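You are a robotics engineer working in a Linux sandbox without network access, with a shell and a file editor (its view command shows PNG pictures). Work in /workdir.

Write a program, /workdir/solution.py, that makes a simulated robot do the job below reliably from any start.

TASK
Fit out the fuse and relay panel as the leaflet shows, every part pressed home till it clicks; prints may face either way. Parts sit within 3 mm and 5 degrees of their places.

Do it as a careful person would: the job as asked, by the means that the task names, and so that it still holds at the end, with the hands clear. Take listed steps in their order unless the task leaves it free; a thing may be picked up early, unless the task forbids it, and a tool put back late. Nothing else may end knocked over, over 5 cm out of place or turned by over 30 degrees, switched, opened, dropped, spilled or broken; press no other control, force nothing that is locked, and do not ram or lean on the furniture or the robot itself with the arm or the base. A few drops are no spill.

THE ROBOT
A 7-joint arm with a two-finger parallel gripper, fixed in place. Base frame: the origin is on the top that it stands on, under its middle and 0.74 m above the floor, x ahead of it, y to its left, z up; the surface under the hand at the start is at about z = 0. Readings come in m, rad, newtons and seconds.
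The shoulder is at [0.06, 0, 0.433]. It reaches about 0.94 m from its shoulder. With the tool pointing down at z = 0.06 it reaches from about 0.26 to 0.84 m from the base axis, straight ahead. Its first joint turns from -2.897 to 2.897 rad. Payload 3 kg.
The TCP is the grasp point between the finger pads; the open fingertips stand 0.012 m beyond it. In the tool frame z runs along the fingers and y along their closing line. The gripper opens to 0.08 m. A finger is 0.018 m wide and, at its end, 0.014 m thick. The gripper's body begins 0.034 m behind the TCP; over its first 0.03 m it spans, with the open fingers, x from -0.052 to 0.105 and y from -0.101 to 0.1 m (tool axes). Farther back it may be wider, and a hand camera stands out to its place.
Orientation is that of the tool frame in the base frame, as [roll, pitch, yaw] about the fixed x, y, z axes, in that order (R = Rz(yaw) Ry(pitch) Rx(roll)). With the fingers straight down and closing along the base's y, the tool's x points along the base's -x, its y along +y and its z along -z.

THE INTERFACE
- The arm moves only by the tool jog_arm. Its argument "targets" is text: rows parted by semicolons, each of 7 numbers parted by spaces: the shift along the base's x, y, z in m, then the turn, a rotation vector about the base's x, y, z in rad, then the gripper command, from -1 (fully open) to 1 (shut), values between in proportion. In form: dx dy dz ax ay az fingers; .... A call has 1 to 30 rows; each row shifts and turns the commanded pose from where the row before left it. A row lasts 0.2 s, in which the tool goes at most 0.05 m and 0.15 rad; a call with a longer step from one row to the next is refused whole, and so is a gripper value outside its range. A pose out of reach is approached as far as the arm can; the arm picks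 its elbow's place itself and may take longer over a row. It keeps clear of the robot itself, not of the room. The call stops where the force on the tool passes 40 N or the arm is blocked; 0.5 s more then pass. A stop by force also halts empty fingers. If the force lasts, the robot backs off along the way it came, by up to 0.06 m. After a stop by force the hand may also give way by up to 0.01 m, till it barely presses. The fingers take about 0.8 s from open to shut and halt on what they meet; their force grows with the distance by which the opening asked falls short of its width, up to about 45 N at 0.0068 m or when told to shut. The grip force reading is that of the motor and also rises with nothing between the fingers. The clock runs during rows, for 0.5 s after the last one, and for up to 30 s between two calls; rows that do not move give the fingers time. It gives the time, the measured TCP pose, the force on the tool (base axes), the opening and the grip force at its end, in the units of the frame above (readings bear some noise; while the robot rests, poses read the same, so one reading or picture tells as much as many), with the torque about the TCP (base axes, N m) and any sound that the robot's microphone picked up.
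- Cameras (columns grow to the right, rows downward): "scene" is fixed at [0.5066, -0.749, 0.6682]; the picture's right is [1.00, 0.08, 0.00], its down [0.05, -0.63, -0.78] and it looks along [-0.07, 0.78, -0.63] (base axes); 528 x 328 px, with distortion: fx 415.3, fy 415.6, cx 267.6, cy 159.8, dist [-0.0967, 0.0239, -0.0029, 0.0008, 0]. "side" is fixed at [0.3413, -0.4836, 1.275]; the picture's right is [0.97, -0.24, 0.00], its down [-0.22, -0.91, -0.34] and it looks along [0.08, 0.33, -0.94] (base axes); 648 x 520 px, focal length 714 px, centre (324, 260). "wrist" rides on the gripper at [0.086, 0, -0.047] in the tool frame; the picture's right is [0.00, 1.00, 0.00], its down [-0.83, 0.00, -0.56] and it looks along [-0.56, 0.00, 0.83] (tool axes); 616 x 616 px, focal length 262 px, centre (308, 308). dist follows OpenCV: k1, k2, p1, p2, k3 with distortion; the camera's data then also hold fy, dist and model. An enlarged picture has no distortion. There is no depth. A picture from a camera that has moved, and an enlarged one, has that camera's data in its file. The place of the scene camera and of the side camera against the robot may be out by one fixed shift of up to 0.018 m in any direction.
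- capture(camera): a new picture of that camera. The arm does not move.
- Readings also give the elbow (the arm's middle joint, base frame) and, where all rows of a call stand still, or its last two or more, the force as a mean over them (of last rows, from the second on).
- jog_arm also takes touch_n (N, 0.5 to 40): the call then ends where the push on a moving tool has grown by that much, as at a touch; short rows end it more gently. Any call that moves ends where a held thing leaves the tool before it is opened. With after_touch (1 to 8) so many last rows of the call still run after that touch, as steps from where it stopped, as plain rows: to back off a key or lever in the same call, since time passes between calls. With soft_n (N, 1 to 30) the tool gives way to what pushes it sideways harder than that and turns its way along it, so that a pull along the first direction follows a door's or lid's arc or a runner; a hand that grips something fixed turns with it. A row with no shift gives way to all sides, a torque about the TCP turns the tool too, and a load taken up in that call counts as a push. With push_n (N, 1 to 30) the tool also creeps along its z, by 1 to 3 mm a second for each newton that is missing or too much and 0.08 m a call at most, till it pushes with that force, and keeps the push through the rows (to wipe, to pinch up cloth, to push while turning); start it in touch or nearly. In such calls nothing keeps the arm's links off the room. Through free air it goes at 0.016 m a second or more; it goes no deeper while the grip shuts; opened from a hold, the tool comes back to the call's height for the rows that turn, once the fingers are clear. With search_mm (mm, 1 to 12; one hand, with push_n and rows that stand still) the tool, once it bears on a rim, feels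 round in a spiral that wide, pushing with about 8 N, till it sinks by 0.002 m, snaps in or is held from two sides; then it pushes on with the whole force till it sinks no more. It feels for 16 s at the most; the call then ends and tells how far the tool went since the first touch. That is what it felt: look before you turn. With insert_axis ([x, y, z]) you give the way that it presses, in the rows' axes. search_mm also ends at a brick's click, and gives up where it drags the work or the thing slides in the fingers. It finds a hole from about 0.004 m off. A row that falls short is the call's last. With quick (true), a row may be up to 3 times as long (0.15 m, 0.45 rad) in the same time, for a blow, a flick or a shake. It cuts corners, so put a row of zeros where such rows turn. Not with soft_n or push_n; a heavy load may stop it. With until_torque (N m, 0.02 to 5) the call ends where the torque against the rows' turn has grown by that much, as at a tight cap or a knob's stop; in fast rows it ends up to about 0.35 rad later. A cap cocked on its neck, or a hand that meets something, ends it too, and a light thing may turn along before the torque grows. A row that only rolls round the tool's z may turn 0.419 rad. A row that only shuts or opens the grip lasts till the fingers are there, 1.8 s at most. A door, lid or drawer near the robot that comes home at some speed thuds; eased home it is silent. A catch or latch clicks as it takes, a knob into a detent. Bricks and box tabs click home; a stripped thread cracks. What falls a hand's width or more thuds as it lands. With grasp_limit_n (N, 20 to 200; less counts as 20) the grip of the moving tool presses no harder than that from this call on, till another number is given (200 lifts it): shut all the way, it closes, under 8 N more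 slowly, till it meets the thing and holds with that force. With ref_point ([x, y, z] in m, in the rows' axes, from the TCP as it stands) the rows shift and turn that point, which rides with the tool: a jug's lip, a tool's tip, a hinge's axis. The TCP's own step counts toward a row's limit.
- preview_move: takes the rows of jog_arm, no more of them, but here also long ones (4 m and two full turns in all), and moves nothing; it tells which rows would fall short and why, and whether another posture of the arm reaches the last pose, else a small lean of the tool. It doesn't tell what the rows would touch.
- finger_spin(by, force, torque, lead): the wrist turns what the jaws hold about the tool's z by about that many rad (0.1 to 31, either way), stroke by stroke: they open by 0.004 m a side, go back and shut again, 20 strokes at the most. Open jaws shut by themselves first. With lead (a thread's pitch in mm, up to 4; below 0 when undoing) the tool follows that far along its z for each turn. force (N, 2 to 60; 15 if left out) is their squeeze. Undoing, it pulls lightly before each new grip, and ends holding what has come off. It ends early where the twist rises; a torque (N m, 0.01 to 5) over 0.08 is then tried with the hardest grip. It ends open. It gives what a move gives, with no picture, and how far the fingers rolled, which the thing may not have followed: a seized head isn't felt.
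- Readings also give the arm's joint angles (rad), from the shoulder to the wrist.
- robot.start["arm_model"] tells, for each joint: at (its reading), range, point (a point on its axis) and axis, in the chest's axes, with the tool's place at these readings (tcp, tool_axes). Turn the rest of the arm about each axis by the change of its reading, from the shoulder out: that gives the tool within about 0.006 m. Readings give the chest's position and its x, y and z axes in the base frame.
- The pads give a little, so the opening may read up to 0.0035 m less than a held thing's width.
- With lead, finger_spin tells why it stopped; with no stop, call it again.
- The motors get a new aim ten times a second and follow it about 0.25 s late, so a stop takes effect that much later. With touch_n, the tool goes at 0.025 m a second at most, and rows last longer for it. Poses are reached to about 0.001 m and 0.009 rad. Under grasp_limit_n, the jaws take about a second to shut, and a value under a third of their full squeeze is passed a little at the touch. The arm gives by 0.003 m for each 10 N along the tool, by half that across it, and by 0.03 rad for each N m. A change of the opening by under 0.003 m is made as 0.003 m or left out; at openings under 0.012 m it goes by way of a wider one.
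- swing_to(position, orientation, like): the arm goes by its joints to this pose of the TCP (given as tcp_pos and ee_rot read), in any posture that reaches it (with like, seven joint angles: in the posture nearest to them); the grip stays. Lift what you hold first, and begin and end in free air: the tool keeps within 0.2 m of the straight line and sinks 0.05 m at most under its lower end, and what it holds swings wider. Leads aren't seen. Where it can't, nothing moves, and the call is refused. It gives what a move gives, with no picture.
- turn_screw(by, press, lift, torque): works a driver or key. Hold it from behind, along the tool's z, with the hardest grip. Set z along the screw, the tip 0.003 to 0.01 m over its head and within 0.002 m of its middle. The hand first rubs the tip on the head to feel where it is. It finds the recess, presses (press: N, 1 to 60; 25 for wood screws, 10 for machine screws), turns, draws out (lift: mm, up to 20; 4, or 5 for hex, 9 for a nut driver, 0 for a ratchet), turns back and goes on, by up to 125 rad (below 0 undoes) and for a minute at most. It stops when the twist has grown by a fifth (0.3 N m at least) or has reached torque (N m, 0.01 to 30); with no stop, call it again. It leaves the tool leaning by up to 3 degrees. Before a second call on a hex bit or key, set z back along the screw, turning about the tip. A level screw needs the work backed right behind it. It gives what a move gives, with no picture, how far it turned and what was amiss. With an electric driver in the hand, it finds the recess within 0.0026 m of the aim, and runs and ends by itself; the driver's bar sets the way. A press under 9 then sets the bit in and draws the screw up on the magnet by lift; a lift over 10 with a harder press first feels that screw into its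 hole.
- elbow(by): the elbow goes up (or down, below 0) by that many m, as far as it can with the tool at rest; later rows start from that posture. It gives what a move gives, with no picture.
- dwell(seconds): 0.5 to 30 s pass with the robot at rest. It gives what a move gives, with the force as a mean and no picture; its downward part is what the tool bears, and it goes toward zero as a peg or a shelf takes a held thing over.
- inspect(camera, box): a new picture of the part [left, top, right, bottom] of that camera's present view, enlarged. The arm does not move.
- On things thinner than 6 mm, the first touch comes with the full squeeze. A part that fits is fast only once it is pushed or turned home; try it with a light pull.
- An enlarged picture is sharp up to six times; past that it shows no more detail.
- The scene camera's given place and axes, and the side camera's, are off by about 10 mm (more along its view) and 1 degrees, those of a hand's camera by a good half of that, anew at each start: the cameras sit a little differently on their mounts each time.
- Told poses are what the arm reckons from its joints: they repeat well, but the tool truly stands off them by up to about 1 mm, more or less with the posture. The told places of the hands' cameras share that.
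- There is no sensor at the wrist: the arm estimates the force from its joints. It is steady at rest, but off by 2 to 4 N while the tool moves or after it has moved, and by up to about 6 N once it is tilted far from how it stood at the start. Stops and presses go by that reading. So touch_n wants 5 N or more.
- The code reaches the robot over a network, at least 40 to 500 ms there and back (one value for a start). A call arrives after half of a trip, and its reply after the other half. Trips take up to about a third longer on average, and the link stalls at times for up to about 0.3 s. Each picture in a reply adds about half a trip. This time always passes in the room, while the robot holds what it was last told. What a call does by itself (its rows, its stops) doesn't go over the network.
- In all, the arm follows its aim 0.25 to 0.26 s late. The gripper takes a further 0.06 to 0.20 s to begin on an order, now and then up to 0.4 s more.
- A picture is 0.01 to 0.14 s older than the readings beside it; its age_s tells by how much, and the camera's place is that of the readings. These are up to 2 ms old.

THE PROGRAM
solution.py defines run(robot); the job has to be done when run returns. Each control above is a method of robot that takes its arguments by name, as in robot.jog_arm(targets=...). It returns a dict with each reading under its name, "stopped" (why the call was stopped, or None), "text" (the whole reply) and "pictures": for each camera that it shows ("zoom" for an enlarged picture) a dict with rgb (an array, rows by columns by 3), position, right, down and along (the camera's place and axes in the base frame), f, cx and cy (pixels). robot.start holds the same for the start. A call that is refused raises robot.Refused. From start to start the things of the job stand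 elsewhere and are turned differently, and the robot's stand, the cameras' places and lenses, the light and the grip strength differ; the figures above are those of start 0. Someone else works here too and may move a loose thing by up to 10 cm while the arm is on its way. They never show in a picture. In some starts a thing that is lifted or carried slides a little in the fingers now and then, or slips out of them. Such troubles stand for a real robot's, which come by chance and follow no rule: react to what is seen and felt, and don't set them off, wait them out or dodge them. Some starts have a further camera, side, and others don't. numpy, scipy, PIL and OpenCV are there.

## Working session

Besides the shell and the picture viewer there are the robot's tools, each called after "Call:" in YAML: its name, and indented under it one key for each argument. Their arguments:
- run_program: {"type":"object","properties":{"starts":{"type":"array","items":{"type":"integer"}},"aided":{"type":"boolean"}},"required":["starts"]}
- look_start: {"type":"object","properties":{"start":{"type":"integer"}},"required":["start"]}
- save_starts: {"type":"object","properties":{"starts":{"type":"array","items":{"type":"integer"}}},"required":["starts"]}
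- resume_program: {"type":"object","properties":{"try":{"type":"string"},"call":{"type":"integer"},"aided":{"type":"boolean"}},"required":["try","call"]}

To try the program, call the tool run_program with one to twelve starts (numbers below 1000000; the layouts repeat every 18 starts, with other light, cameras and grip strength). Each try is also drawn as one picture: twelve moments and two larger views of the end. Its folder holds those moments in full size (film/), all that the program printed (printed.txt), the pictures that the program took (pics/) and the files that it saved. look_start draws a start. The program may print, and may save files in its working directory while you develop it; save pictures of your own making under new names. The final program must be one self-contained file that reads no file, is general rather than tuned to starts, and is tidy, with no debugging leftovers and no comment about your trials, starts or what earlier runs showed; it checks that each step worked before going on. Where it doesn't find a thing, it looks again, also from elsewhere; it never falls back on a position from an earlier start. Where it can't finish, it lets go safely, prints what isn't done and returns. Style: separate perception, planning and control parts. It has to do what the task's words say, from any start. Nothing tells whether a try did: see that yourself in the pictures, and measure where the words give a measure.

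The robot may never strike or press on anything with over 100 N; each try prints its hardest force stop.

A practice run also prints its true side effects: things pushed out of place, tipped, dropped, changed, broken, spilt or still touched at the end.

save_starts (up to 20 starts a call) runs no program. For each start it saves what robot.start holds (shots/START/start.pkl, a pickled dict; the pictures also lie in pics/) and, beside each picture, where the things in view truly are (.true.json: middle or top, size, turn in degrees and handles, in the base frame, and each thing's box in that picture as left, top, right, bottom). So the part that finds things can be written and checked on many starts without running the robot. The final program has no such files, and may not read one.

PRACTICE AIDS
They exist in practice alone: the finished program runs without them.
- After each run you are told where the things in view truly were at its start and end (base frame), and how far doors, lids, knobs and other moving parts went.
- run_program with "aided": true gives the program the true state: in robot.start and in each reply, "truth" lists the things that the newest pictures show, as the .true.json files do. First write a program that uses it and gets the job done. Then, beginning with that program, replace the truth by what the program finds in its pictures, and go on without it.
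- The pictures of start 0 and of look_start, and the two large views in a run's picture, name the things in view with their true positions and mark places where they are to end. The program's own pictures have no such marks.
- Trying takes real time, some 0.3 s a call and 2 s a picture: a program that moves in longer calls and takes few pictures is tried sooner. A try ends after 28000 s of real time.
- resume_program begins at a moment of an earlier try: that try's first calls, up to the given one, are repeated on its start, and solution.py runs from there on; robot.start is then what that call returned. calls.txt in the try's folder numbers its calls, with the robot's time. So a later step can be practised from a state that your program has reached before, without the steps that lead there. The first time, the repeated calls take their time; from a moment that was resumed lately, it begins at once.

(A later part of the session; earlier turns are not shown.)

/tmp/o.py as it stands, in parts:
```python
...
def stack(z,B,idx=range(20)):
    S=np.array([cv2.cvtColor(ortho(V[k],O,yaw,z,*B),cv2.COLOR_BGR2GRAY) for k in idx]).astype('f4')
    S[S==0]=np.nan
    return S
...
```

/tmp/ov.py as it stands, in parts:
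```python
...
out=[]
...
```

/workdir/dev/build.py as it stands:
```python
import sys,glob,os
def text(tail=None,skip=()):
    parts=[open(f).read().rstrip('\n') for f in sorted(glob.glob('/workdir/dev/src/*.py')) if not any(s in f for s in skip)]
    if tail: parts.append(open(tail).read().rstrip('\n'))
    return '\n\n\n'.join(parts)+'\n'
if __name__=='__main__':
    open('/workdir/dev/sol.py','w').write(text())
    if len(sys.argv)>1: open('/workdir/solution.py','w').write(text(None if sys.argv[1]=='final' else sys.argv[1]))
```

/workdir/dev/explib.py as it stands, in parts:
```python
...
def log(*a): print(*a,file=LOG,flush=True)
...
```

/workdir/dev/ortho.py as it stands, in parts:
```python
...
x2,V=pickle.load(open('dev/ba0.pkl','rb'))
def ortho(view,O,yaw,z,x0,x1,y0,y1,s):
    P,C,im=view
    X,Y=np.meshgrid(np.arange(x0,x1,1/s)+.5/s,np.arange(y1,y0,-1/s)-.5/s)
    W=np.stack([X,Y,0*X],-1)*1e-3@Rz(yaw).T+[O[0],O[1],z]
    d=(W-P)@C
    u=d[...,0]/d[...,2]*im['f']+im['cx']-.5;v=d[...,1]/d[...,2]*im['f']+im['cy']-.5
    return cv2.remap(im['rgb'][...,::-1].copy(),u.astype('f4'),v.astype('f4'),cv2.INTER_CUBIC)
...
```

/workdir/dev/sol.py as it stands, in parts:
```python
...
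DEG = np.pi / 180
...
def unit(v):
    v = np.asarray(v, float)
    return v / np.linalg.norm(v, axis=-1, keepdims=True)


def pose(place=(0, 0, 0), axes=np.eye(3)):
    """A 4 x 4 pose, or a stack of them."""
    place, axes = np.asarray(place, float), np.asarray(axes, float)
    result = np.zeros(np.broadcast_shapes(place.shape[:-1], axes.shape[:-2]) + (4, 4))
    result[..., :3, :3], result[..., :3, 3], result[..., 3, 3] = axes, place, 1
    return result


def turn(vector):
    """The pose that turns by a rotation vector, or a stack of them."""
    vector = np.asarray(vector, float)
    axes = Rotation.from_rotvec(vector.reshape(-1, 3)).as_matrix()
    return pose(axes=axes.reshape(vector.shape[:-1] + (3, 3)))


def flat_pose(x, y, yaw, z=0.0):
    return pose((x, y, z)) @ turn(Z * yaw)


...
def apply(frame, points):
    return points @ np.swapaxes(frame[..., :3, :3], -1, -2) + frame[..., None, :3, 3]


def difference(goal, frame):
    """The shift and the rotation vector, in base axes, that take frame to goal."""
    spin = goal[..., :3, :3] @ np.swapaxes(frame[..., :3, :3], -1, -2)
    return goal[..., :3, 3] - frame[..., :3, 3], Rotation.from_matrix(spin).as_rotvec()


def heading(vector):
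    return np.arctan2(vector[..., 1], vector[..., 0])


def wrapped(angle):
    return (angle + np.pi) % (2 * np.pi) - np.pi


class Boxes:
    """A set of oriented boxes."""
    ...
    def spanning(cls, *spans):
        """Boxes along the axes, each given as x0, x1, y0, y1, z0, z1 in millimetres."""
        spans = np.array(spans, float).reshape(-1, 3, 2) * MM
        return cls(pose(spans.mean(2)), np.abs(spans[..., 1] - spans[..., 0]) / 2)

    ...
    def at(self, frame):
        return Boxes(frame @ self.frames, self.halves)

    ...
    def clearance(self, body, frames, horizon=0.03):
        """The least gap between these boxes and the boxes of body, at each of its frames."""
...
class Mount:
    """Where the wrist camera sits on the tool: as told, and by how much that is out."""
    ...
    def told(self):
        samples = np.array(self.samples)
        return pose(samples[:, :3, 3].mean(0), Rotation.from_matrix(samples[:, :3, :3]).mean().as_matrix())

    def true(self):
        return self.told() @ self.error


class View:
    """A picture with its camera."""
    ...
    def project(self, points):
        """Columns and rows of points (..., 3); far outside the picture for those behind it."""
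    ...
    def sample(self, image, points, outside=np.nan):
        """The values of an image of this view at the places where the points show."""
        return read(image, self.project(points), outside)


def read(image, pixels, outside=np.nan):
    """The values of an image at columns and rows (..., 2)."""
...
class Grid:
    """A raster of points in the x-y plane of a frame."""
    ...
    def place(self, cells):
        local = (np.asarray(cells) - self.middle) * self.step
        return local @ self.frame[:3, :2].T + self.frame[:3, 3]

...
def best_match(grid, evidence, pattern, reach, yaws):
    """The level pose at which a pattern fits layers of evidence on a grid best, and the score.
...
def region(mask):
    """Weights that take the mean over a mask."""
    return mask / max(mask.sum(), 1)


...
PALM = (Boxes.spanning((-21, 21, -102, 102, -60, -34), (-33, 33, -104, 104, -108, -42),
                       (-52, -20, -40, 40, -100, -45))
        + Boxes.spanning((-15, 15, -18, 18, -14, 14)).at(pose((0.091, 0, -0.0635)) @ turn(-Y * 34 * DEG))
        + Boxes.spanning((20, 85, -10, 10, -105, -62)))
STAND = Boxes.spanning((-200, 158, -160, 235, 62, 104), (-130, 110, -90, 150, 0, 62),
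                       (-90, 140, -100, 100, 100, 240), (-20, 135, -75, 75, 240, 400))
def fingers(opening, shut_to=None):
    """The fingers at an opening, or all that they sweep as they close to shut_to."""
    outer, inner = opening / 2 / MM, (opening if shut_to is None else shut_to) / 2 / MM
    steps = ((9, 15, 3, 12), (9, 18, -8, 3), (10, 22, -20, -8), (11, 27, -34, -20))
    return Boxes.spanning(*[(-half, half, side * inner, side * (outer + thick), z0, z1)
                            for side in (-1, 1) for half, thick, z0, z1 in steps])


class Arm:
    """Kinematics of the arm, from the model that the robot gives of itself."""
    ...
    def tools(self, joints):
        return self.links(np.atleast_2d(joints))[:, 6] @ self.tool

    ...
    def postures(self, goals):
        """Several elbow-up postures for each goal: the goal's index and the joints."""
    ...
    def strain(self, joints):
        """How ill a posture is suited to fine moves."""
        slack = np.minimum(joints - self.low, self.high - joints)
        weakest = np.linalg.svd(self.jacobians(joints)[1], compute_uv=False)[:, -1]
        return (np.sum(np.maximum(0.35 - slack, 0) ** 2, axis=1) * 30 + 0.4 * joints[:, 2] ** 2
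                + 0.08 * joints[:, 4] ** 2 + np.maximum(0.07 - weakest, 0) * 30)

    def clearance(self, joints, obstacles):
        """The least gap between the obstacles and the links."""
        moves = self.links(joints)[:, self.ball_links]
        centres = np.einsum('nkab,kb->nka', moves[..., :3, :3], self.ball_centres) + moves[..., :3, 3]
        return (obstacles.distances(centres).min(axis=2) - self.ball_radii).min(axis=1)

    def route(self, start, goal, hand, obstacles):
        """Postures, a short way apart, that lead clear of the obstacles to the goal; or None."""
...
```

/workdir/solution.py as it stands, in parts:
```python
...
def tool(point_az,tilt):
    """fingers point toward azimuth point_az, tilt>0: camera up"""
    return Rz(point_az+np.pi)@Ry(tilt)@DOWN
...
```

View /tmp/m.png

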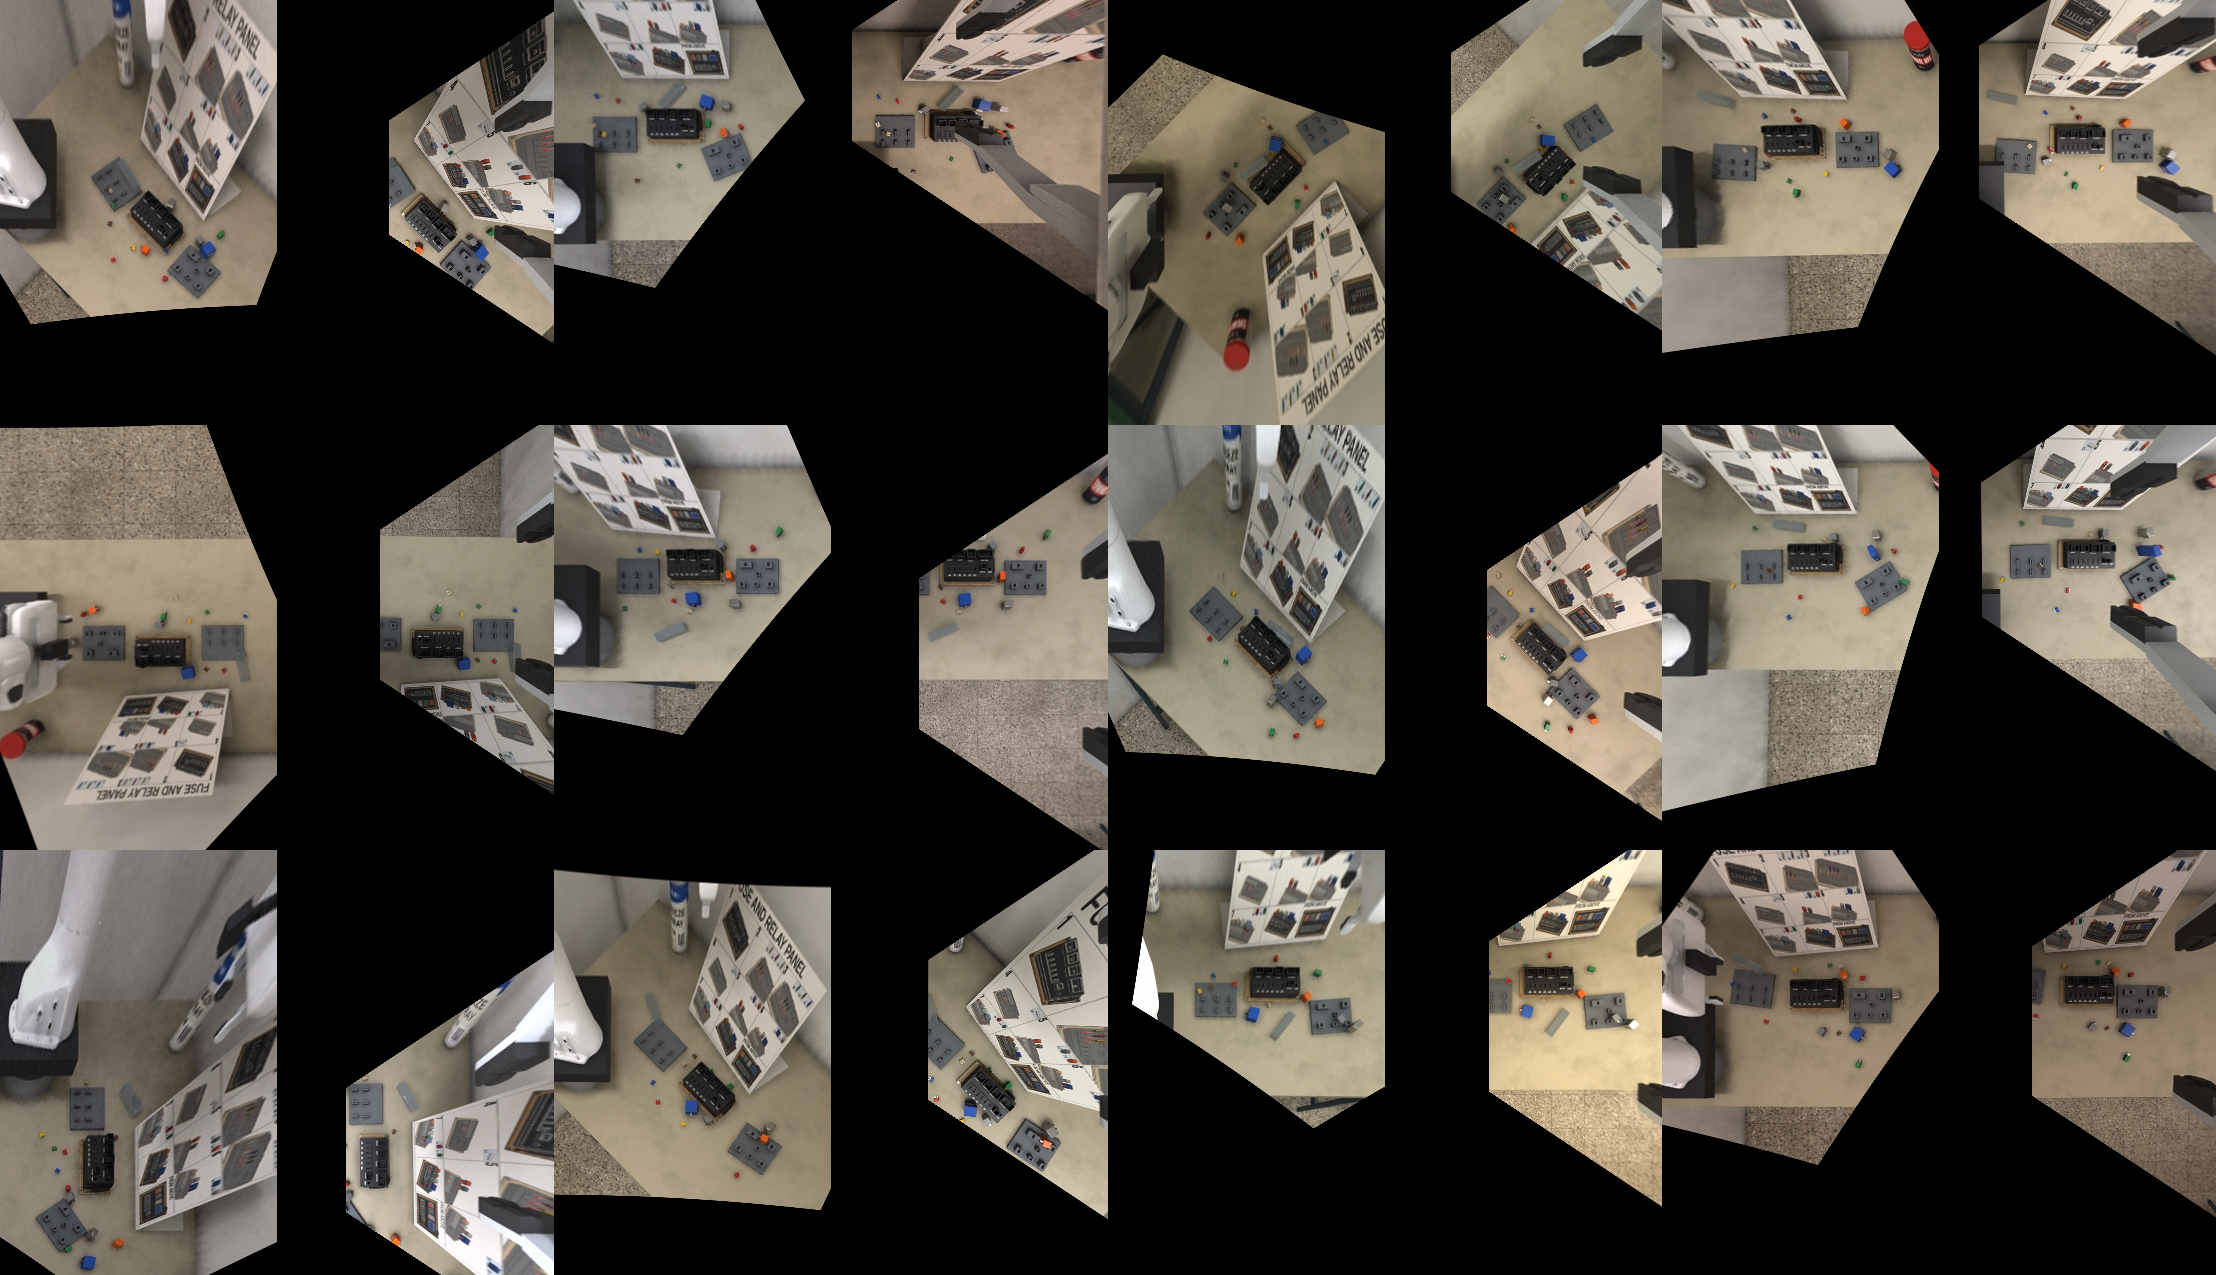

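```bash
cd /workdir; df -h . | tail -1; free -g | head -2; cat > dev/src/32_scene.py <<'E'
# ======================================================================================
# Perception: the panel and the other large things
# ======================================================================================

def spot_panel(views):
    """The rough pose of the panel: a dark block on a light table, with the leaflet behind it."""
    grid = Grid(pose((0.4, 0, 0.025)), 0.6, 0.9, 0.006)
    levels = []
    for view in views:
        level = view.sample(np.log(view.rgb.mean(axis=2) + 4), grid.points)
        levels.append(level - np.nanmedian(level))
    darkness = np.mean([np.nan_to_num(np.clip(-level, 0, 1.1), nan=0.4) for level in levels], axis=0)

    def pattern(x, y):
        inside = (np.abs(x) < 0.092) & (np.abs(y) < 0.05)
        beside = (np.abs(x) < 0.1) & (np.abs(np.abs(y) - 0.09) < 0.015)
        ends = (np.abs(np.abs(x) - 0.125) < 0.012) & (np.abs(y) < 0.06)
        return [region(inside) - 0.6 * region(beside) - 0.4 * region(ends)]

    frame, _ = best_match(grid, [darkness], pattern, 0.16, np.arange(0, 180, 5) * DEG)
    frame[2, 3] = 0
    sides = [frame, frame @ turn(Z * np.pi)]
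    paper = [sum(paleness(view, frame, side @ pose((0, 0.23, 0.08))) for view in views) for side in sides]
    return sides[int(np.argmax(paper))]


def paleness(view, panel, place):
    """How much bluer than the table round the panel the brightest things at a place are."""
    colour = np.log(view.rgb + 4.0)
    table = view.sample(colour, Grid(panel, 0.2, 0.12, 0.005).points).reshape(-1, 3)
    there = view.sample(colour, Grid(place, 0.12, 0.05, 0.005).points).reshape(-1, 3)
    if np.isnan(table).mean() > 0.5:
        return 0.0
    return np.mean(there[:, 2] > np.nanpercentile(table[:, 2], 70) + 0.15)
E
python3 dev/build.py; cat > /tmp/t.py <<'E'
import sys; sys.path.insert(0,'/workdir/dev')
from sol import *
import pickle,time,glob,json
np.set_printoptions(suppress=True,linewidth=200,precision=3)
allp=[]
for i in range(18):
    s=pickle.load(open(f'/workdir/shots/{i}/start.pkl','rb')); out=[]
    for cams in (['scene'],['scene','wrist'],['scene','wrist','side']):
        P=spot_panel([View(s['pictures'][c]) for c in cams]); out.append(np.r_[P[:2,3],heading(P[:3,0])/DEG])
    th={}
    for f in glob.glob(f'/workdir/shots/{i}/pics/*.true.json'):
        for t in json.load(open(f))['things']: th[t['name']]=t
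    L=th.get('leaflet'); 
    print(i,*out,'leaflet',apply(inv(P),np.array([L['centre']]))[0][:2],round(wrapped(L['yaw']*DEG-out[-1][2]*DEG)/DEG),'robot',inv(P)[:2,3],'tcp',apply(inv(P),np.array([s['tcp_pos']]))[0])
    allp+=[apply(inv(P),np.array([t['centre']]))[0] for n,t in th.items() if max(t['size'])<0.13]
allp=np.array(allp); print(allp.min(0),allp.max(0),np.percentile(allp,[2,98],axis=0))
E
python3 /tmp/t.py
```

```text
/dev/vda        252G  2.0G   80G   3% /
               total        used        free      shared  buff/cache   available
Mem:               3           0           3           0           0           3
0 [  0.538  -0.036 135.   ] [  0.526  -0.036 -45.   ] [  0.52   -0.048 135.   ] leaflet [ 0.074 -0.264] 173 robot [0.402 0.334] tcp [ 0.14  -0.125  0.263]
1 [  0.382   0.342 180.   ] [   0.382    0.354 -175.   ] [   0.388    0.348 -175.   ] leaflet [-0.038 -0.267] 175 robot [0.417 0.313] tcp [ 0.23  -0.181  0.254]Traceback (most recent call last):
  File "/tmp/t.py", line 14, in <module>
    print(i,*out,'leaflet',apply(inv(P),np.array([L['centre']]))[0][:2],round(wrapped(L['yaw']*DEG-out[-1][2]*DEG)/DEG),'robot',inv(P)[:2,3],'tcp',apply(inv(P),np.array([s['tcp_pos']]))[0])
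                                                  ~^^^^^^^^^^
TypeError: 'NoneType' object is not subscriptable
```

```bash
cd /workdir; cat dev/ba.py | head -70; cat dev/ortho.py
```

```text
import pickle,sys,cv2,glob,numpy as np
from scipy.optimize import least_squares
from scipy.spatial.transform import Rotation as Rot
sys.path.insert(0,'dev')
from explib import *
S=sys.argv[1]
L=lambda n:pickle.load(open(f'runs/006_start{S}/{n}.pkl','rb'))
def frame(c):
    C=np.stack([c['right'],c['down'],c['along']],1); u,_,v=np.linalg.svd(C); return np.array(c['position']),u@v
views=[]
for i in range(10):
    d=L('panel%d'%i)
    R=R_of(d['reply']['ee_rot']);p=np.array(d['reply']['tcp_pos']); cp,C=frame(d['wrist'])
    for z in d["zooms"]: views.append((i,z))
sift=cv2.SIFT_create(contrastThreshold=0.03)
F=[]
for i,z in views:
    k,de=sift.detectAndCompute(cv2.cvtColor(z['rgb'],cv2.COLOR_RGB2GRAY),None)
    uv=np.array([x.pt for x in k])
    F.append((np.c_[(uv[:,0]+.5-z['cx'])/z['f'],(uv[:,1]+.5-z['cy'])/z['f'],np.ones(len(uv))],de))
bf=cv2.BFMatcher(); M=[]
for a in range(len(views)):
    for b in range(a+1,len(views)):
        if views[a][0]==views[b][0]: continue
        for m,n in bf.knnMatch(F[a][1],F[b][1],k=2):
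            if m.distance<0.7*n.distance: M.append((a,b,F[a][0][m.queryIdx],F[b][0][m.trainIdx]))
A=np.array([m[0] for m in M]);B=np.array([m[1] for m in M]);ra=np.array([m[2] for m in M]);rb=np.array([m[3] for m in M])
P0=np.array([frame(z)[0] for _,z in views]);C0=np.array([frame(z)[1] for _,z in views]);vi=np.array([i for i,_ in views])
def poses(x):
    P=P0+C0@x[:3]; C=C0@Rot.from_rotvec(x[3:6]).as_matrix()
    if len(x)>6:
        e=x[6:].reshape(-1,6)[vi]; P=P+e[:,:3]; C=Rot.from_rotvec(e[:,3:]).as_matrix()@C
    return P,C
def tri(x):
    P,C=poses(x); da=np.einsum('nij,nj->ni',C[A],ra);db=np.einsum('nij,nj->ni',C[B],rb)
    n=np.cross(da,db);nn=np.linalg.norm(n,axis=1);w=P[B]-P[A]
    t=np.einsum('ni,ni->n',np.cross(w,db),n)/nn**2
    return np.einsum('ni,ni->n',w,n)/nn*0.2/np.maximum(np.abs(t),1e-3),P[A]+t[:,None]*da
x=np.zeros(6)
r,X=tri(x); ok=(np.abs(X[:,2]-0.03)<0.03)&(np.abs(r)<0.015)
print(len(M),ok.sum())
for s in (0.002,0.0005,0.0002):
    x=least_squares(lambda x:tri(x)[0][ok],x,loss='cauchy',f_scale=s).x
r,X=tri(x); print(x,np.median(np.abs(r[ok])))
ok&=np.abs(r)<0.001
x2=least_squares(lambda x:np.r_[tri(x)[0][ok],(x[6:].reshape(-1,6)*[.3,.3,.3,.15,.15,.15]).ravel()],np.r_[x,np.zeros(60)],loss='soft_l1',f_scale=0.0001).x
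r,X=tri(x2); print(x2[:6],np.median(np.abs(r[ok]))); print(np.round(x2[6:].reshape(-1,6)*1000,2))
ok&=np.abs(r)<0.0002
X=X[ok]; h,e=np.histogram(X[:,2],np.arange(0.02,0.05,0.0005)); print([(float(round(a,4)),int(b)) for a,b in zip(e,h) if b>15])
t=X[np.abs(X[:,2]-np.median(X[:,2]))<0.001]; print(np.linalg.lstsq(np.c_[t[:,:2]-t[:,:2].mean(0),np.ones(len(t))],t[:,2],rcond=None)[0])
P,C=poses(x2)
pickle.dump((x2,[(P[k],C[k],views[k][1]) for k in range(len(views))]),open('dev/ba%s.pkl'%S,'wb'))
import pickle,sys,cv2,numpy as np
sys.path.insert(0,'dev')
from explib import *
x2,V=pickle.load(open('dev/ba0.pkl','rb'))
def ortho(view,O,yaw,z,x0,x1,y0,y1,s):
    P,C,im=view
    X,Y=np.meshgrid(np.arange(x0,x1,1/s)+.5/s,np.arange(y1,y0,-1/s)-.5/s)
    W=np.stack([X,Y,0*X],-1)*1e-3@Rz(yaw).T+[O[0],O[1],z]
    d=(W-P)@C
    u=d[...,0]/d[...,2]*im['f']+im['cx']-.5;v=d[...,1]/d[...,2]*im['f']+im['cy']-.5
    return cv2.remap(im['rgb'][...,::-1].copy(),u.astype('f4'),v.astype('f4'),cv2.INTER_CUBIC)
def grid(im,x0,x1,y0,y1,s,step=10):
    im=im.copy()
    for x in range(int(np.ceil(x0/step))*step,int(x1),step):
        u=int((x-x0)*s); cv2.line(im,(u,0),(u,8),(0,0,255),1); cv2.putText(im,str(x),(u-8,20),0,0.4,(0,0,255),1)
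        for y in range(int(np.ceil(y0/step))*step,int(y1),step): cv2.circle(im,(u,int((y1-y)*s)),1,(0,255,255),-1)
    for y in range(int(np.ceil(y0/step))*step,int(y1),step):
        v=int((y1-y)*s); cv2.putText(im,str(y),(0,v+4),0,0.4,(0,0,255),1)
    return im
if __name__=='__main__':
    O=(0.505,-0.058);yaw=np.radians(-44)
    B=(-115,115,-65,65,8)
    a=ortho(V[2],O,yaw,0.035,*B);b=ortho(V[5],O,yaw,0.035,*B);c=ortho(V[0],O,yaw,0.035,*B);d=ortho(V[1],O,yaw,0.035,*B)
    h=a.shape[1]//2
    m=np.hstack([a[:,:h],b[:,h:]])
    m=(255*(m/255.)**0.6).astype('u1')
    cv2.imwrite('pics/a.png',grid(m,*B))
```

```bash
cd /workdir; cat > /tmp/t.py <<'E'
import sys; sys.path.insert(0,'/workdir/dev')
from ortho import *
O=(0.5166,-0.0493);yaw=np.radians(-45.3); B=(-125,125,-80,80,7)
ims=[ortho(V[k],O,yaw,0.035,*B) for k in (2,5,0,1)]
h=ims[0].shape[1]//2
m=np.hstack([ims[0][:,:h],ims[1][:,h:]])
m=(255*(m/255.)**0.6).astype('u1'); cv2.imwrite('/tmp/m.png',grid(m,*B))
print([ (k,np.round(V[k][0],2),round(V[k][2]['f'])) for k in range(len(V))])
E
python3 /tmp/t.py
```

```text
[(0, array([ 0.49, -0.08,  0.24]), 917), (1, array([ 0.49, -0.08,  0.24]), 917), (2, array([ 0.46, -0.04,  0.19]), 690), (3, array([ 0.46, -0.04,  0.19]), 690), (4, array([ 0.53, -0.11,  0.19]), 690), (5, array([ 0.53, -0.11,  0.19]), 693), (6, array([ 0.44, -0.13,  0.34]), 1481), (7, array([ 0.44, -0.13,  0.34]), 1467), (8, array([ 0.42, -0.15,  0.19]), 938), (9, array([ 0.42, -0.15,  0.19]), 933), (10, array([0.44, 0.  , 0.19]), 711), (11, array([0.44, 0.  , 0.19]), 972), (12, array([ 0.45, -0.05,  0.29]), 961), (13, array([ 0.45, -0.05,  0.29]), 1223), (14, array([ 0.53, -0.  ,  0.23]), 877), (15, array([ 0.53, -0.  ,  0.23]), 966), (16, array([ 0.57, -0.17,  0.21]), 1187), (17, array([ 0.57, -0.17,  0.21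]), 863), (18, array([ 0.38, -0.04,  0.16]), 651), (19, array([ 0.38, -0.04,  0.16]), 996)]
```

View /tmp/m.png

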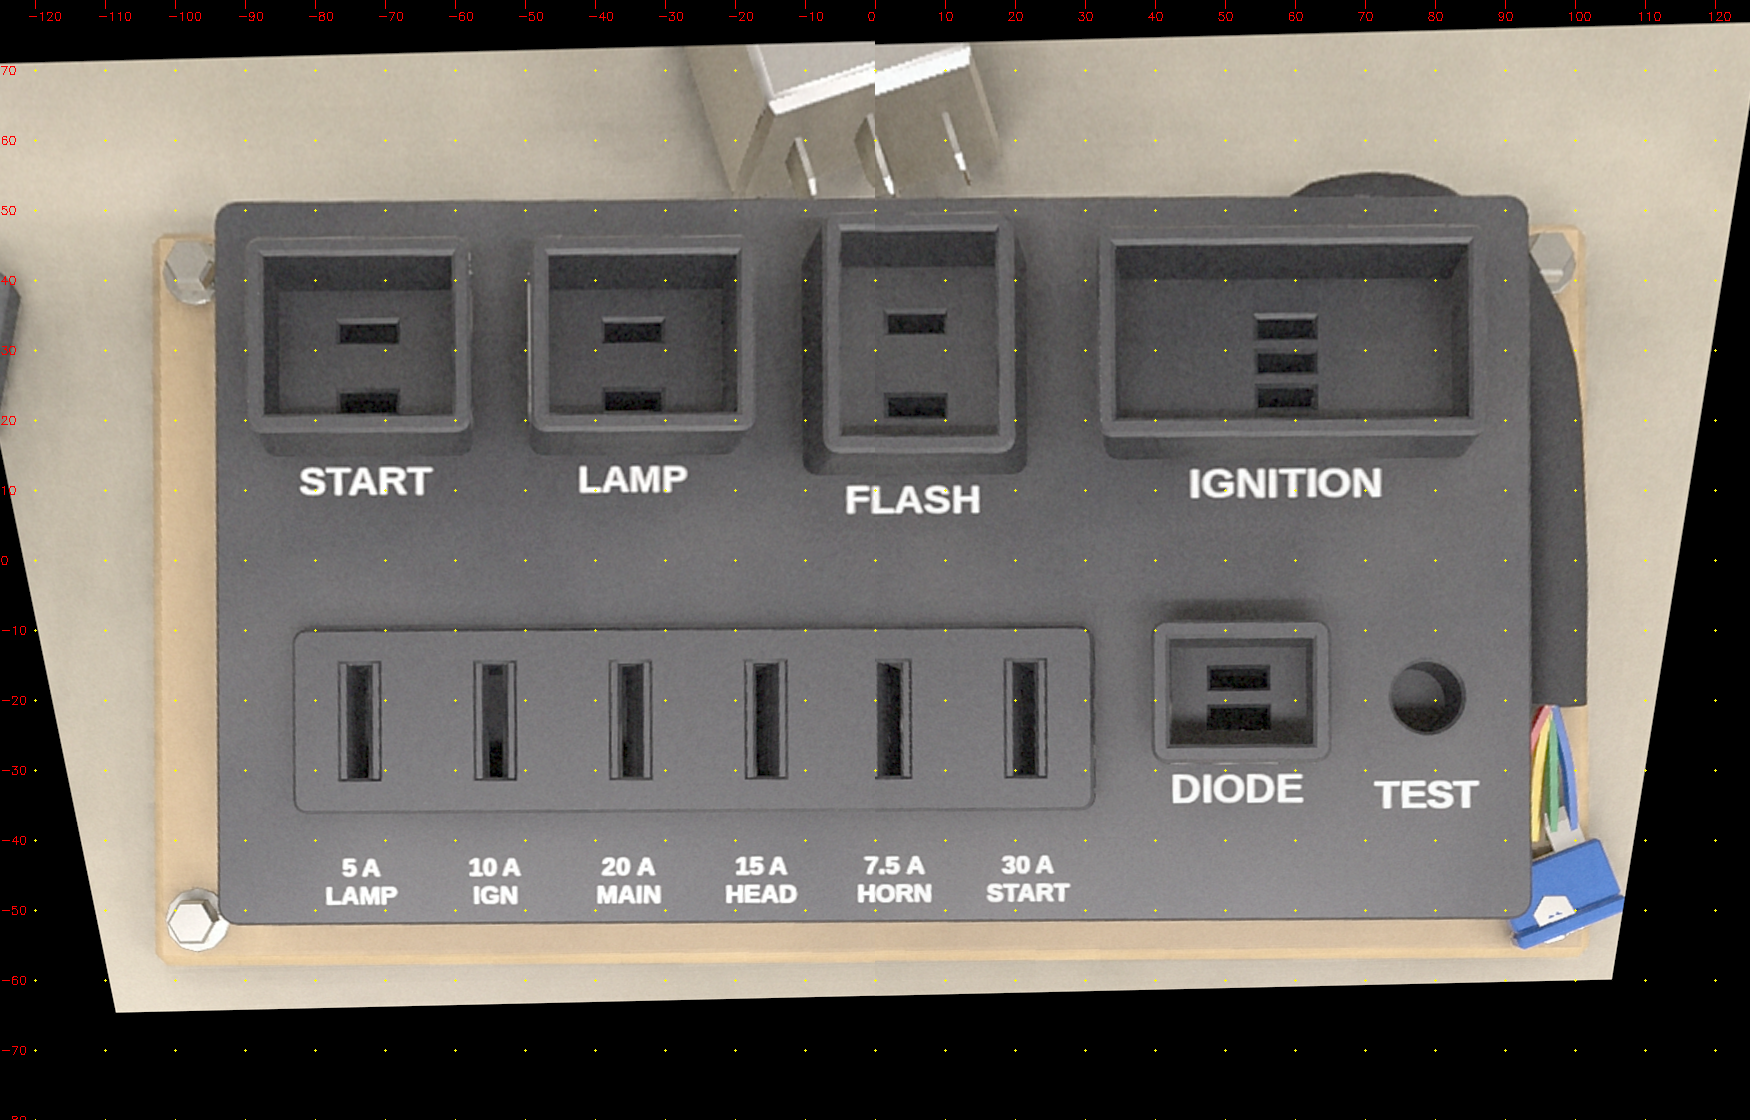

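```bash
cd /workdir; cat > dev/src/70_driver.py <<'E'
# ======================================================================================
# Control: the robot's calls
# ======================================================================================

class Trouble(Exception):
    """A step did not work out."""


class Driver:
    """Moves the robot and keeps its latest readings."""

    def __init__(self, robot):
        self.robot = robot
        self.mount = Mount()
        self.command = -1.0
        self.clicks = 0
        self.note(robot.start)
        self.aim = self.tool
        self.mount.note(self.tool, View(robot.start['pictures']['wrist']).told)

    def note(self, reply):
        self.reply = reply
        self.tool = pose(reply['tcp_pos'], Rotation.from_euler('xyz', reply['ee_rot']).as_matrix())
        self.joints = np.array(reply['joint angles'])
        self.force = np.array(reply['ft_force'])
        self.opening = reply['grip_width']
        heard = [line for line in reply['text'].splitlines() if line.startswith('heard')]
        self.clicks += any('snap' in line or 'click' in line for line in heard)

    def swing(self, goal, joints):
        angles = Rotation.from_matrix(goal[:3, :3]).as_euler('xyz')
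        try:
            self.note(self.robot.swing_to(position=goal[:3, 3].tolist(), orientation=angles.tolist(),
                                          like=joints.tolist()))
        except self.robot.Refused as refusal:
            raise Trouble(f'the arm refused a swing: {refusal}')
        if not self.settle(goal):
            raise Trouble('a swing was stopped')

    def glide(self, goal, step=0.025, **options):
        """Go straight to the goal, at most a step a row; tells whether the tool got there."""
        shift, spin = difference(goal, self.aim)
        rows = int(np.ceil(max(norm(shift) / step, norm(spin) / 0.1, 1)))
        row = ' '.join(f'{value:.6f}' for value in (*shift / rows, *spin / rows, self.command))
        for done in range(0, rows, 30):
            self.note(self.robot.jog_arm(targets=';'.join([row] * min(30, rows - done)), **options))
            if self.reply['stopped']:
                break
        return self.settle(goal)

    def settle(self, goal):
        arrived = not self.reply['stopped'] and 'out of reach' not in self.reply['text']
        self.aim = goal if arrived else self.tool
        return arrived

    def grip(self, opening, limit=200):
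        self.command = float(np.clip(1 - opening / 0.04, -1, 1))
        self.glide(self.aim, grasp_limit_n=limit)

    def look(self):
        return self.wrist_view(self.robot.capture(camera='wrist')['pictures']['wrist'])

    def zoom(self, place, radius):
        """An enlarged picture of a ball round a place."""
        whole = View(self.robot.start['pictures']['wrist'], self.mount)
        whole.told = self.tool @ self.mount.told()
        size = len(whole.rgb)
        local = apply(inv(whole.frame), place[None])[0]
        half = np.clip(whole.focal[0] * radius * norm(local) / local[2] ** 2, size / 12, size / 2)
        column, row = np.clip(whole.project(place), half, size - half)
        box = [int(column - half), int(row - half), int(column - half) + int(2 * half), int(row - half) + int(2 * half)]
        return self.wrist_view(self.robot.inspect(camera='wrist', box=box)['pictures']['zoom'])

    def wrist_view(self, picture):
        view = View(picture, self.mount)
        self.mount.note(self.tool, view.told)
        view.tool = view.told @ inv(self.mount.told())
        return view
E
cat > dev/src/55_views.py <<'E'
# ======================================================================================
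# Planning: postures and places to look from
# ======================================================================================

def best_posture(arm, goals, costs, hand, obstacles, joints_now, margin=0.02):
    """The cheapest goal that the arm reaches with room to spare: the goal and the joints."""
    free = np.flatnonzero(obstacles.clearance(hand, goals) >= margin)
    free = free[np.argsort(costs[free])]
    for batch in np.array_split(free, len(free) // 120 + 1):
        if not len(batch):
            continue
        index, joints = arm.postures(goals[batch])
        if len(index):
            total = (costs[batch[index]] + 0.5 * arm.strain(joints) + 0.2 * norm(joints - joints_now, axis=1)
                     + np.where(arm.clearance(joints, obstacles) >= margin, 0, np.inf))
            if np.isfinite(total.min()):
                return goals[batch[index[total.argmin()]]], joints[total.argmin()]
    return None


def lookouts(place, toward, distance, mount, roll=None):
    """Tool poses from which the camera sees a place, clear of the fingers, and their costs.

    The wish is a camera at that distance in the direction toward, seen from the place.
    """
    goals, costs = [], []
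    around = np.arange(8) * np.pi / 4
    leans = [(0, 0)] + [(lean * DEG, side) for lean in (12, 25, 40) for side in around]
    rolls = np.arange(12) * np.pi / 6
    aside = unit(np.cross(toward, X if abs(toward[0]) < 0.9 else Y))
    for lean, side in leans:
        ray = -Rotation.from_rotvec(lean * Rotation.from_rotvec(toward * side).apply(aside)).apply(toward)
        ups = np.stack([np.cos(rolls), np.sin(rolls), 0 * rolls], axis=1)
        rights = unit(np.cross(ups, ray))
        axes = np.stack([rights, np.cross(ray, rights), np.broadcast_to(ray, rights.shape)], axis=2)
        for stretch in (1, 1.35):
            cameras = pose(place - ray * distance * stretch, axes) @ turn(-X * 17 * DEG)
            goals.append(cameras @ inv(mount))
            unwished = 0 * rolls if roll is None else 0.8 * np.abs(wrapped(rolls - roll))
            costs.append(3 * lean + 2 * (stretch - 1) + unwished + 0.5 * (1 + goals[-1][:, 2, 2]))
    return np.concatenate(goals), np.concatenate(costs)
E
cat > dev/collect.py <<'E'
import pickle, time
LOG = open('log.txt', 'w')
def log(*a): print(*a, file=LOG, flush=True)
def run(robot):
    d = Driver(robot); arm = Arm(robot.start); data = {'start': {k: v for k, v in robot.start.items()}, 'views': []}
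    truth = {t['name']: t for t in robot.start['truth']}
    def learn(reply):
        for t in reply.get('truth', []): truth[t['name']] = t
    cap, ins = robot.capture, robot.inspect
    class R:
        def __getattr__(s, k): return getattr(robot, k)
        def capture(s, **k):
            r = cap(**k); learn(r); s.last = r['pictures'][k['camera']]; return r
        def inspect(s, **k):
            r = ins(**k); learn(r); s.last = r['pictures']['zoom']; return r
    d.robot = R()
    def keep(tag):
        p = dict(d.robot.last); p['rgb'] = cv2.imencode('.png', p['rgb'])[1]
        data['views'].append((tag, p, d.tool, d.aim, d.joints))
    hand = PALM + fingers(0.08)
    base = STAND + Boxes.spanning((-2000, 2000, -2000, 2000, -100, 0))
    def travel(goal, q, obstacles):
        way = arm.route(d.joints, q, hand, obstacles)
        if way is None: log('no route'); return False
        for j in way:
            g = goal if j is way[-1] else arm.tools(j)[0]
            t = time.time(); t0 = d.reply['t']; q0 = d.joints
            try: d.swing(g, j)
            except Trouble as e: log('TROUBLE', e, d.reply['text']); return False
            log('  swing', np.round(np.abs(j - q0).max(), 2), 'dq', np.round(np.abs(d.joints - j).max(), 3), 'sim', round(d.reply['t'] - t0, 1), 'real', round(time.time() - t, 1))
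        return True
    def visit(place, toward, dist, obstacles, roll=None):
        goals, costs = lookouts(place, toward, dist, d.mount.true(), roll)
        b = best_posture(arm, goals, costs, hand, obstacles, d.joints)
        if b is None: log('no posture'); return False
        return travel(*b, obstacles)
    panel = spot_panel([View(p) for p in robot.start['pictures'].values()])
    d.glide(pose((0, 0, max(0.36 - d.tool[2, 3], 0))) @ d.aim)
    slab = base + Boxes.spanning((200, 1200, -1200, 1200, 0, 285), (0, 200, 280, 1200, 0, 285), (0, 200, -1200, -220, 0, 285))
    visit(panel[:3, 3], Z, 0.43, slab); d.look(); keep('wide0'); d.zoom(panel[:3, 3], 0.22); keep('mid0')
    L = truth['leaflet']
    if apply(inv(panel), np.array([L['centre']]))[0, 1] < 0: panel = panel @ turn(Z * np.pi)
    data['panel'] = panel
    leaf = flat_pose(*L['centre'][:2], L['yaw'] * DEG)
    obstacles = (base + Boxes.spanning((-215, 215, -100, 100, 0, 275)).at(leaf)
                 + Boxes.spanning((-1500, 1500, 340, 600, 0, 1500), (-550, 550, -300, 300, 0, 50), (-1500, 1500, 200, 600, 560, 1500)).at(panel))
    for t in truth.values():
        if t['size'][2] > 0.06 and t['name'] != 'leaflet':
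            obstacles = obstacles + Boxes(pose(t['centre']), np.array(t['size']) / 2 + 0.01)
    P = lambda x, y, z=0: apply(panel, np.array([[x, y, z]]))[0]
    for i, x in enumerate((-0.28, 0.28)):
        if visit(P(x, -0.02), Z, 0.43, obstacles): d.look(); keep('wide%d' % (i + 1)); d.zoom(P(x, -0.02), 0.22); keep('mid%d' % (i + 1))
    out = heading(panel[:3, 3] - arm.shoulder)
    for i, (tx, ty, dist, roll) in enumerate([(0, 0, 0.19, 0), (0.6, -0.2, 0.2, 1.6), (0, -0.65, 0.3, 1.0), (0, -0.1, 0.33, -0.5), (-0.6, -0.2, 0.2, -1.6), (0, -0.6, 0.18, -2.5)]):
        if visit(P(0, -0.015, 0.035), unit(panel[:3, :3] @ [tx, ty, 1]), dist, obstacles, out + np.pi + roll):
            d.zoom(P(0, -0.015, 0.035), 0.105); keep('cal%d' % i)
    parts = [t for t in truth.values() if max(t['size']) < 0.13 and t['size'][2] < 0.06]
    parts.sort(key=lambda t: apply(inv(panel), np.array([t['centre']]))[0, 0])
    for k, lean in enumerate([(0, 0), (0.45, -0.35), (-0.45, -0.35)]):
        for t in (parts if k % 2 == 0 else parts[::-1]):
            c = np.array(t['centre'])
            if visit(c, unit(panel[:3, :3] @ [*lean, 1]), 0.24, obstacles):
                d.zoom(c, 0.08 if 'cover' in t['name'] else 0.055); keep('%s/%d' % (t['name'], k))
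    data['truth'] = truth
    pickle.dump(data, open('data.pkl', 'wb'))
E
python3 dev/build.py dev/collect.py; python3 -c "import ast;ast.parse(open('/workdir/solution.py').read())"
```

```text
(no output)
```

Call:
run_program:
  starts: [0]
  aided: true

```text
start 0: the program ran to its end; ended at 165 s after 113 calls; force stops 0; side effects: none; picture: runs/012_start0/film.png
truly, at the start (base frame, m): five amp fuse middle [0.329, 0.08, 0.01], turned -148.0 degrees; ten amp fuse middle [0.342, -0.192, 0.002], turned -68.0 degrees; twenty amp fuse middle [0.421, -0.141, 0.002], turned -166.0 degrees; fifteen amp fuse middle [0.556, -0.157, 0.01], turned 66.0 degrees; seven and a half amp fuse middle [0.325, -0.041, 0.002], turned 162.0 degrees; thirty amp fuse middle [0.346, 0.025, 0.01], turned 56.0 degrees; starter relay middle [0.469, -0.155, 0.01], turned 57.0 degrees; lamp relay middle [0.694, -0.126, 0.01], turned -146.0 degrees; flasher unit middle [0.574, 0.013, 0.013], turned 63.0 degrees; ignition unit middle [0.719, -0.157, 0.015], turned 36.0 degrees; diode block middle [0.779, -0.089, 0.007], turned -49.0 degrees; test port bung middle [0.554, -0.268, 0.009], turned 1.0 degrees; fuse cover middle [0.406, 0.129, 0.018], turned 121.0 degrees; leaflet middle [0.654, 0.191, 0.133], turned -52.0 degrees; fuse parts board middle [0.354, 0.116, 0.009], turned -56.0 degrees; freeze spray can middle [0.396, 0.537, 0.103], turned -37.0 degrees
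truly, at the end (base frame, m): five amp fuse middle [0.329, 0.08, 0.01], turned -148.0 degrees; ten amp fuse middle [0.342, -0.192, 0.002], turned -68.0 degrees; twenty amp fuse middle [0.421, -0.141, 0.002], turned -166.0 degrees; fifteen amp fuse middle [0.556, -0.157, 0.01], turned 66.0 degrees; seven and a half amp fuse middle [0.325, -0.041, 0.002], turned 162.0 degrees; thirty amp fuse middle [0.346, 0.025, 0.01], turned 56.0 degrees; starter relay middle [0.469, -0.155, 0.01], turned 57.0 degrees; lamp relay middle [0.694, -0.126, 0.01], turned -146.0 degrees; flasher unit middle [0.574, 0.013, 0.013], turned 63.0 degrees; ignition unit middle [0.719, -0.157, 0.015], turned 36.0 degrees; diode block middle [0.779, -0.089, 0.007], turned -49.0 degrees; test port bung middle [0.554, -0.268, 0.009], turned 1.0 degrees; fuse cover middle [0.406, 0.129, 0.018], turned 121.0 degrees; relay parts board middle [0.671, -0.238, 0.01], turned -42.0 degrees; leaflet middle [0.654, 0.191, 0.133], turned -52.0 degrees
```

```bash
cd /workdir; head -30 runs/012_start0/log.txt | tr '\n' ';'; echo; grep -v swing runs/012_start0/log.txt; awk '/swing/{if($4>0.02)print}' runs/012_start0/log.txt; cat > dev/data.py <<'E'
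import sys; sys.path.insert(0,'/workdir/dev')
from sol import *
import pickle,glob,time,os
np.set_printoptions(suppress=True,linewidth=200,precision=3)
def load(path):
    d=pickle.load(open(path,'rb')); m=Mount(); d['mount']=m; V={}
    for tag,p,tool,aim,q in d['views']:
        p['rgb']=cv2.imdecode(p['rgb'],1); v=View(p,m); m.note(tool,v.told); v.aim=aim; v.q=q; v.reading=tool; V[tag]=v
    for v in V.values(): v.tool=v.told@inv(m.told())
    d['V']=V; return d
def sheet(ims,cols,size,labels=None,path='/tmp/m.png'):
    out=[]
    for k,im in enumerate(ims):
        im=np.clip(np.nan_to_num(im),0,255).astype(np.uint8)
        if im.ndim==2: im=np.dstack([im]*3)
        s=size/im.shape[1]; im=cv2.resize(im,None,fx=s,fy=s,interpolation=cv2.INTER_AREA if s<1 else cv2.INTER_CUBIC)
        if labels: cv2.putText(im,str(labels[k]),(2,12),0,0.45,(255,0,0),1)
        out.append(im)
    H=max(i.shape[0] for i in out); W=max(i.shape[1] for i in out); rows=(len(out)+cols-1)//cols
    S=np.zeros((rows*H,cols*W,3),np.uint8)
    for k,im in enumerate(out): S[k//cols*H:k//cols*H+im.shape[0],k%cols*W:k%cols*W+im.shape[1]]=im
    cv2.imwrite(path,S[...,::-1])
E
python3 - <<'E'
import sys; sys.path.insert(0,'/workdir/dev')
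from data import *
d=load('runs/012_start0/data.pkl'); V=d['V']; k=list(V)[:25]
sheet([V[t].rgb for t in k],7,280,k)
e=np.array([np.r_[difference(v.tool,v.aim)] for v in V.values()])*1000; print(e.mean(0),e.std(0))
E
```

```text
  swing 0.48 dq 0.021 sim 2.0 real 2.1;  swing 0.61 dq 0.014 sim 3.4 real 2.4;  swing 0.55 dq 0.186 sim 3.5 real 2.2;  swing 0.63 dq 0.021 sim 2.3 real 2.4;  swing 0.84 dq 0.009 sim 3.6 real 2.7;  swing 0.83 dq 0.011 sim 2.3 real 2.2;  swing 0.74 dq 0.007 sim 2.7 real 2.4;  swing 0.73 dq 0.01 sim 2.1 real 2.3;  swing 0.73 dq 0.007 sim 2.9 real 3.1;  swing 0.79 dq 0.064 sim 2.8 real 2.8;  swing 0.78 dq 0.012 sim 2.2 real 2.8;  swing 0.88 dq 0.116 sim 3.0 real 2.8;  swing 0.87 dq 0.024 sim 2.3 real 2.9;  swing 0.73 dq 0.032 sim 3.0 real 2.8;  swing 0.73 dq 0.02 sim 2.3 real 3.3;  swing 0.93 dq 0.014 sim 3.4 real 2.8;  swing 0.74 dq 0.009 sim 2.9 real 2.3;  swing 0.48 dq 0.004 sim 2.5 real 2.0;  swing 0.18 dq 0.089 sim 2.1 real 1.6;  swing 0.25 dq 0.012 sim 2.4 real 1.9;  swing 0.53 dq 0.029 sim 2.6 real 2.3;  swing 0.54 dq 0.019 sim 1.9 real 2.5;  swing 0.42 dq 0.025 sim 3.3 real 3.1;  swing 0.15 dq 0.031 sim 2.7 real 2.1;  swing 0.27 dq 0.027 sim 2.2 real 2.0;  swing 0.47 dq 0.016 sim 2.7 real 2.5;  swing 0.31 dq 0.018 sim 3.0 real 2.5;  swing 0.63 dq 0.002 sim 3.5 real 2.9;  swing 0.22 dq 0.023 sim 3.0 real 2.4;  swing 0.71 dq 0.012 sim 3.5 real 2.9;
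  swing 0.48 dq 0.021 sim 2.0 real 2.1
  swing 0.55 dq 0.186 sim 3.5 real 2.2
  swing 0.63 dq 0.021 sim 2.3 real 2.4
  swing 0.79 dq 0.064 sim 2.8 real 2.8
  swing 0.88 dq 0.116 sim 3.0 real 2.8
  swing 0.87 dq 0.024 sim 2.3 real 2.9
  swing 0.73 dq 0.032 sim 3.0 real 2.8
  swing 0.18 dq 0.089 sim 2.1 real 1.6
  swing 0.53 dq 0.029 sim 2.6 real 2.3
  swing 0.42 dq 0.025 sim 3.3 real 3.1
  swing 0.15 dq 0.031 sim 2.7 real 2.1
  swing 0.27 dq 0.027 sim 2.2 real 2.0
  swing 0.22 dq 0.023 sim 3.0 real 2.4
  swing 0.48 dq 0.025 sim 3.2 real 3.2
  swing 0.12 dq 0.031 sim 2.0 real 1.4
  swing 0.29 dq 0.022 sim 3.0 real 2.5
  swing 0.41 dq 0.039 sim 3.2 real 2.8
  swing 0.49 dq 0.028 sim 3.2 real 2.1
  swing 0.19 dq 0.021 sim 2.1 real 1.9
  swing 0.79 dq 0.061 sim 2.8 real 2.5
  swing 0.81 dq 0.025 sim 2.3 real 2.3
  swing 0.3 dq 0.077 sim 2.2 real 1.7
  swing 0.2 dq 0.134 sim 2.8 real 2.3
  swing 0.37 dq 0.027 sim 2.6 real 1.9
  swing 0.72 dq 0.095 sim 2.0 real 2.5
  swing 0.71 dq 0.022 sim 2.1 real 2.1
  swing 0.67 dq 0.026 sim 2.8 real 2.5
  swing 0.67 dq 0.067 sim 2.0 real 2.0
  swing 0.65 dq 0.028 sim 2.0 real 2.3
[ 0.143  0.384  0.111 -0.246  0.326  0.323] [0.382 0.461 0.271 2.139 2.035 2.285]
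```

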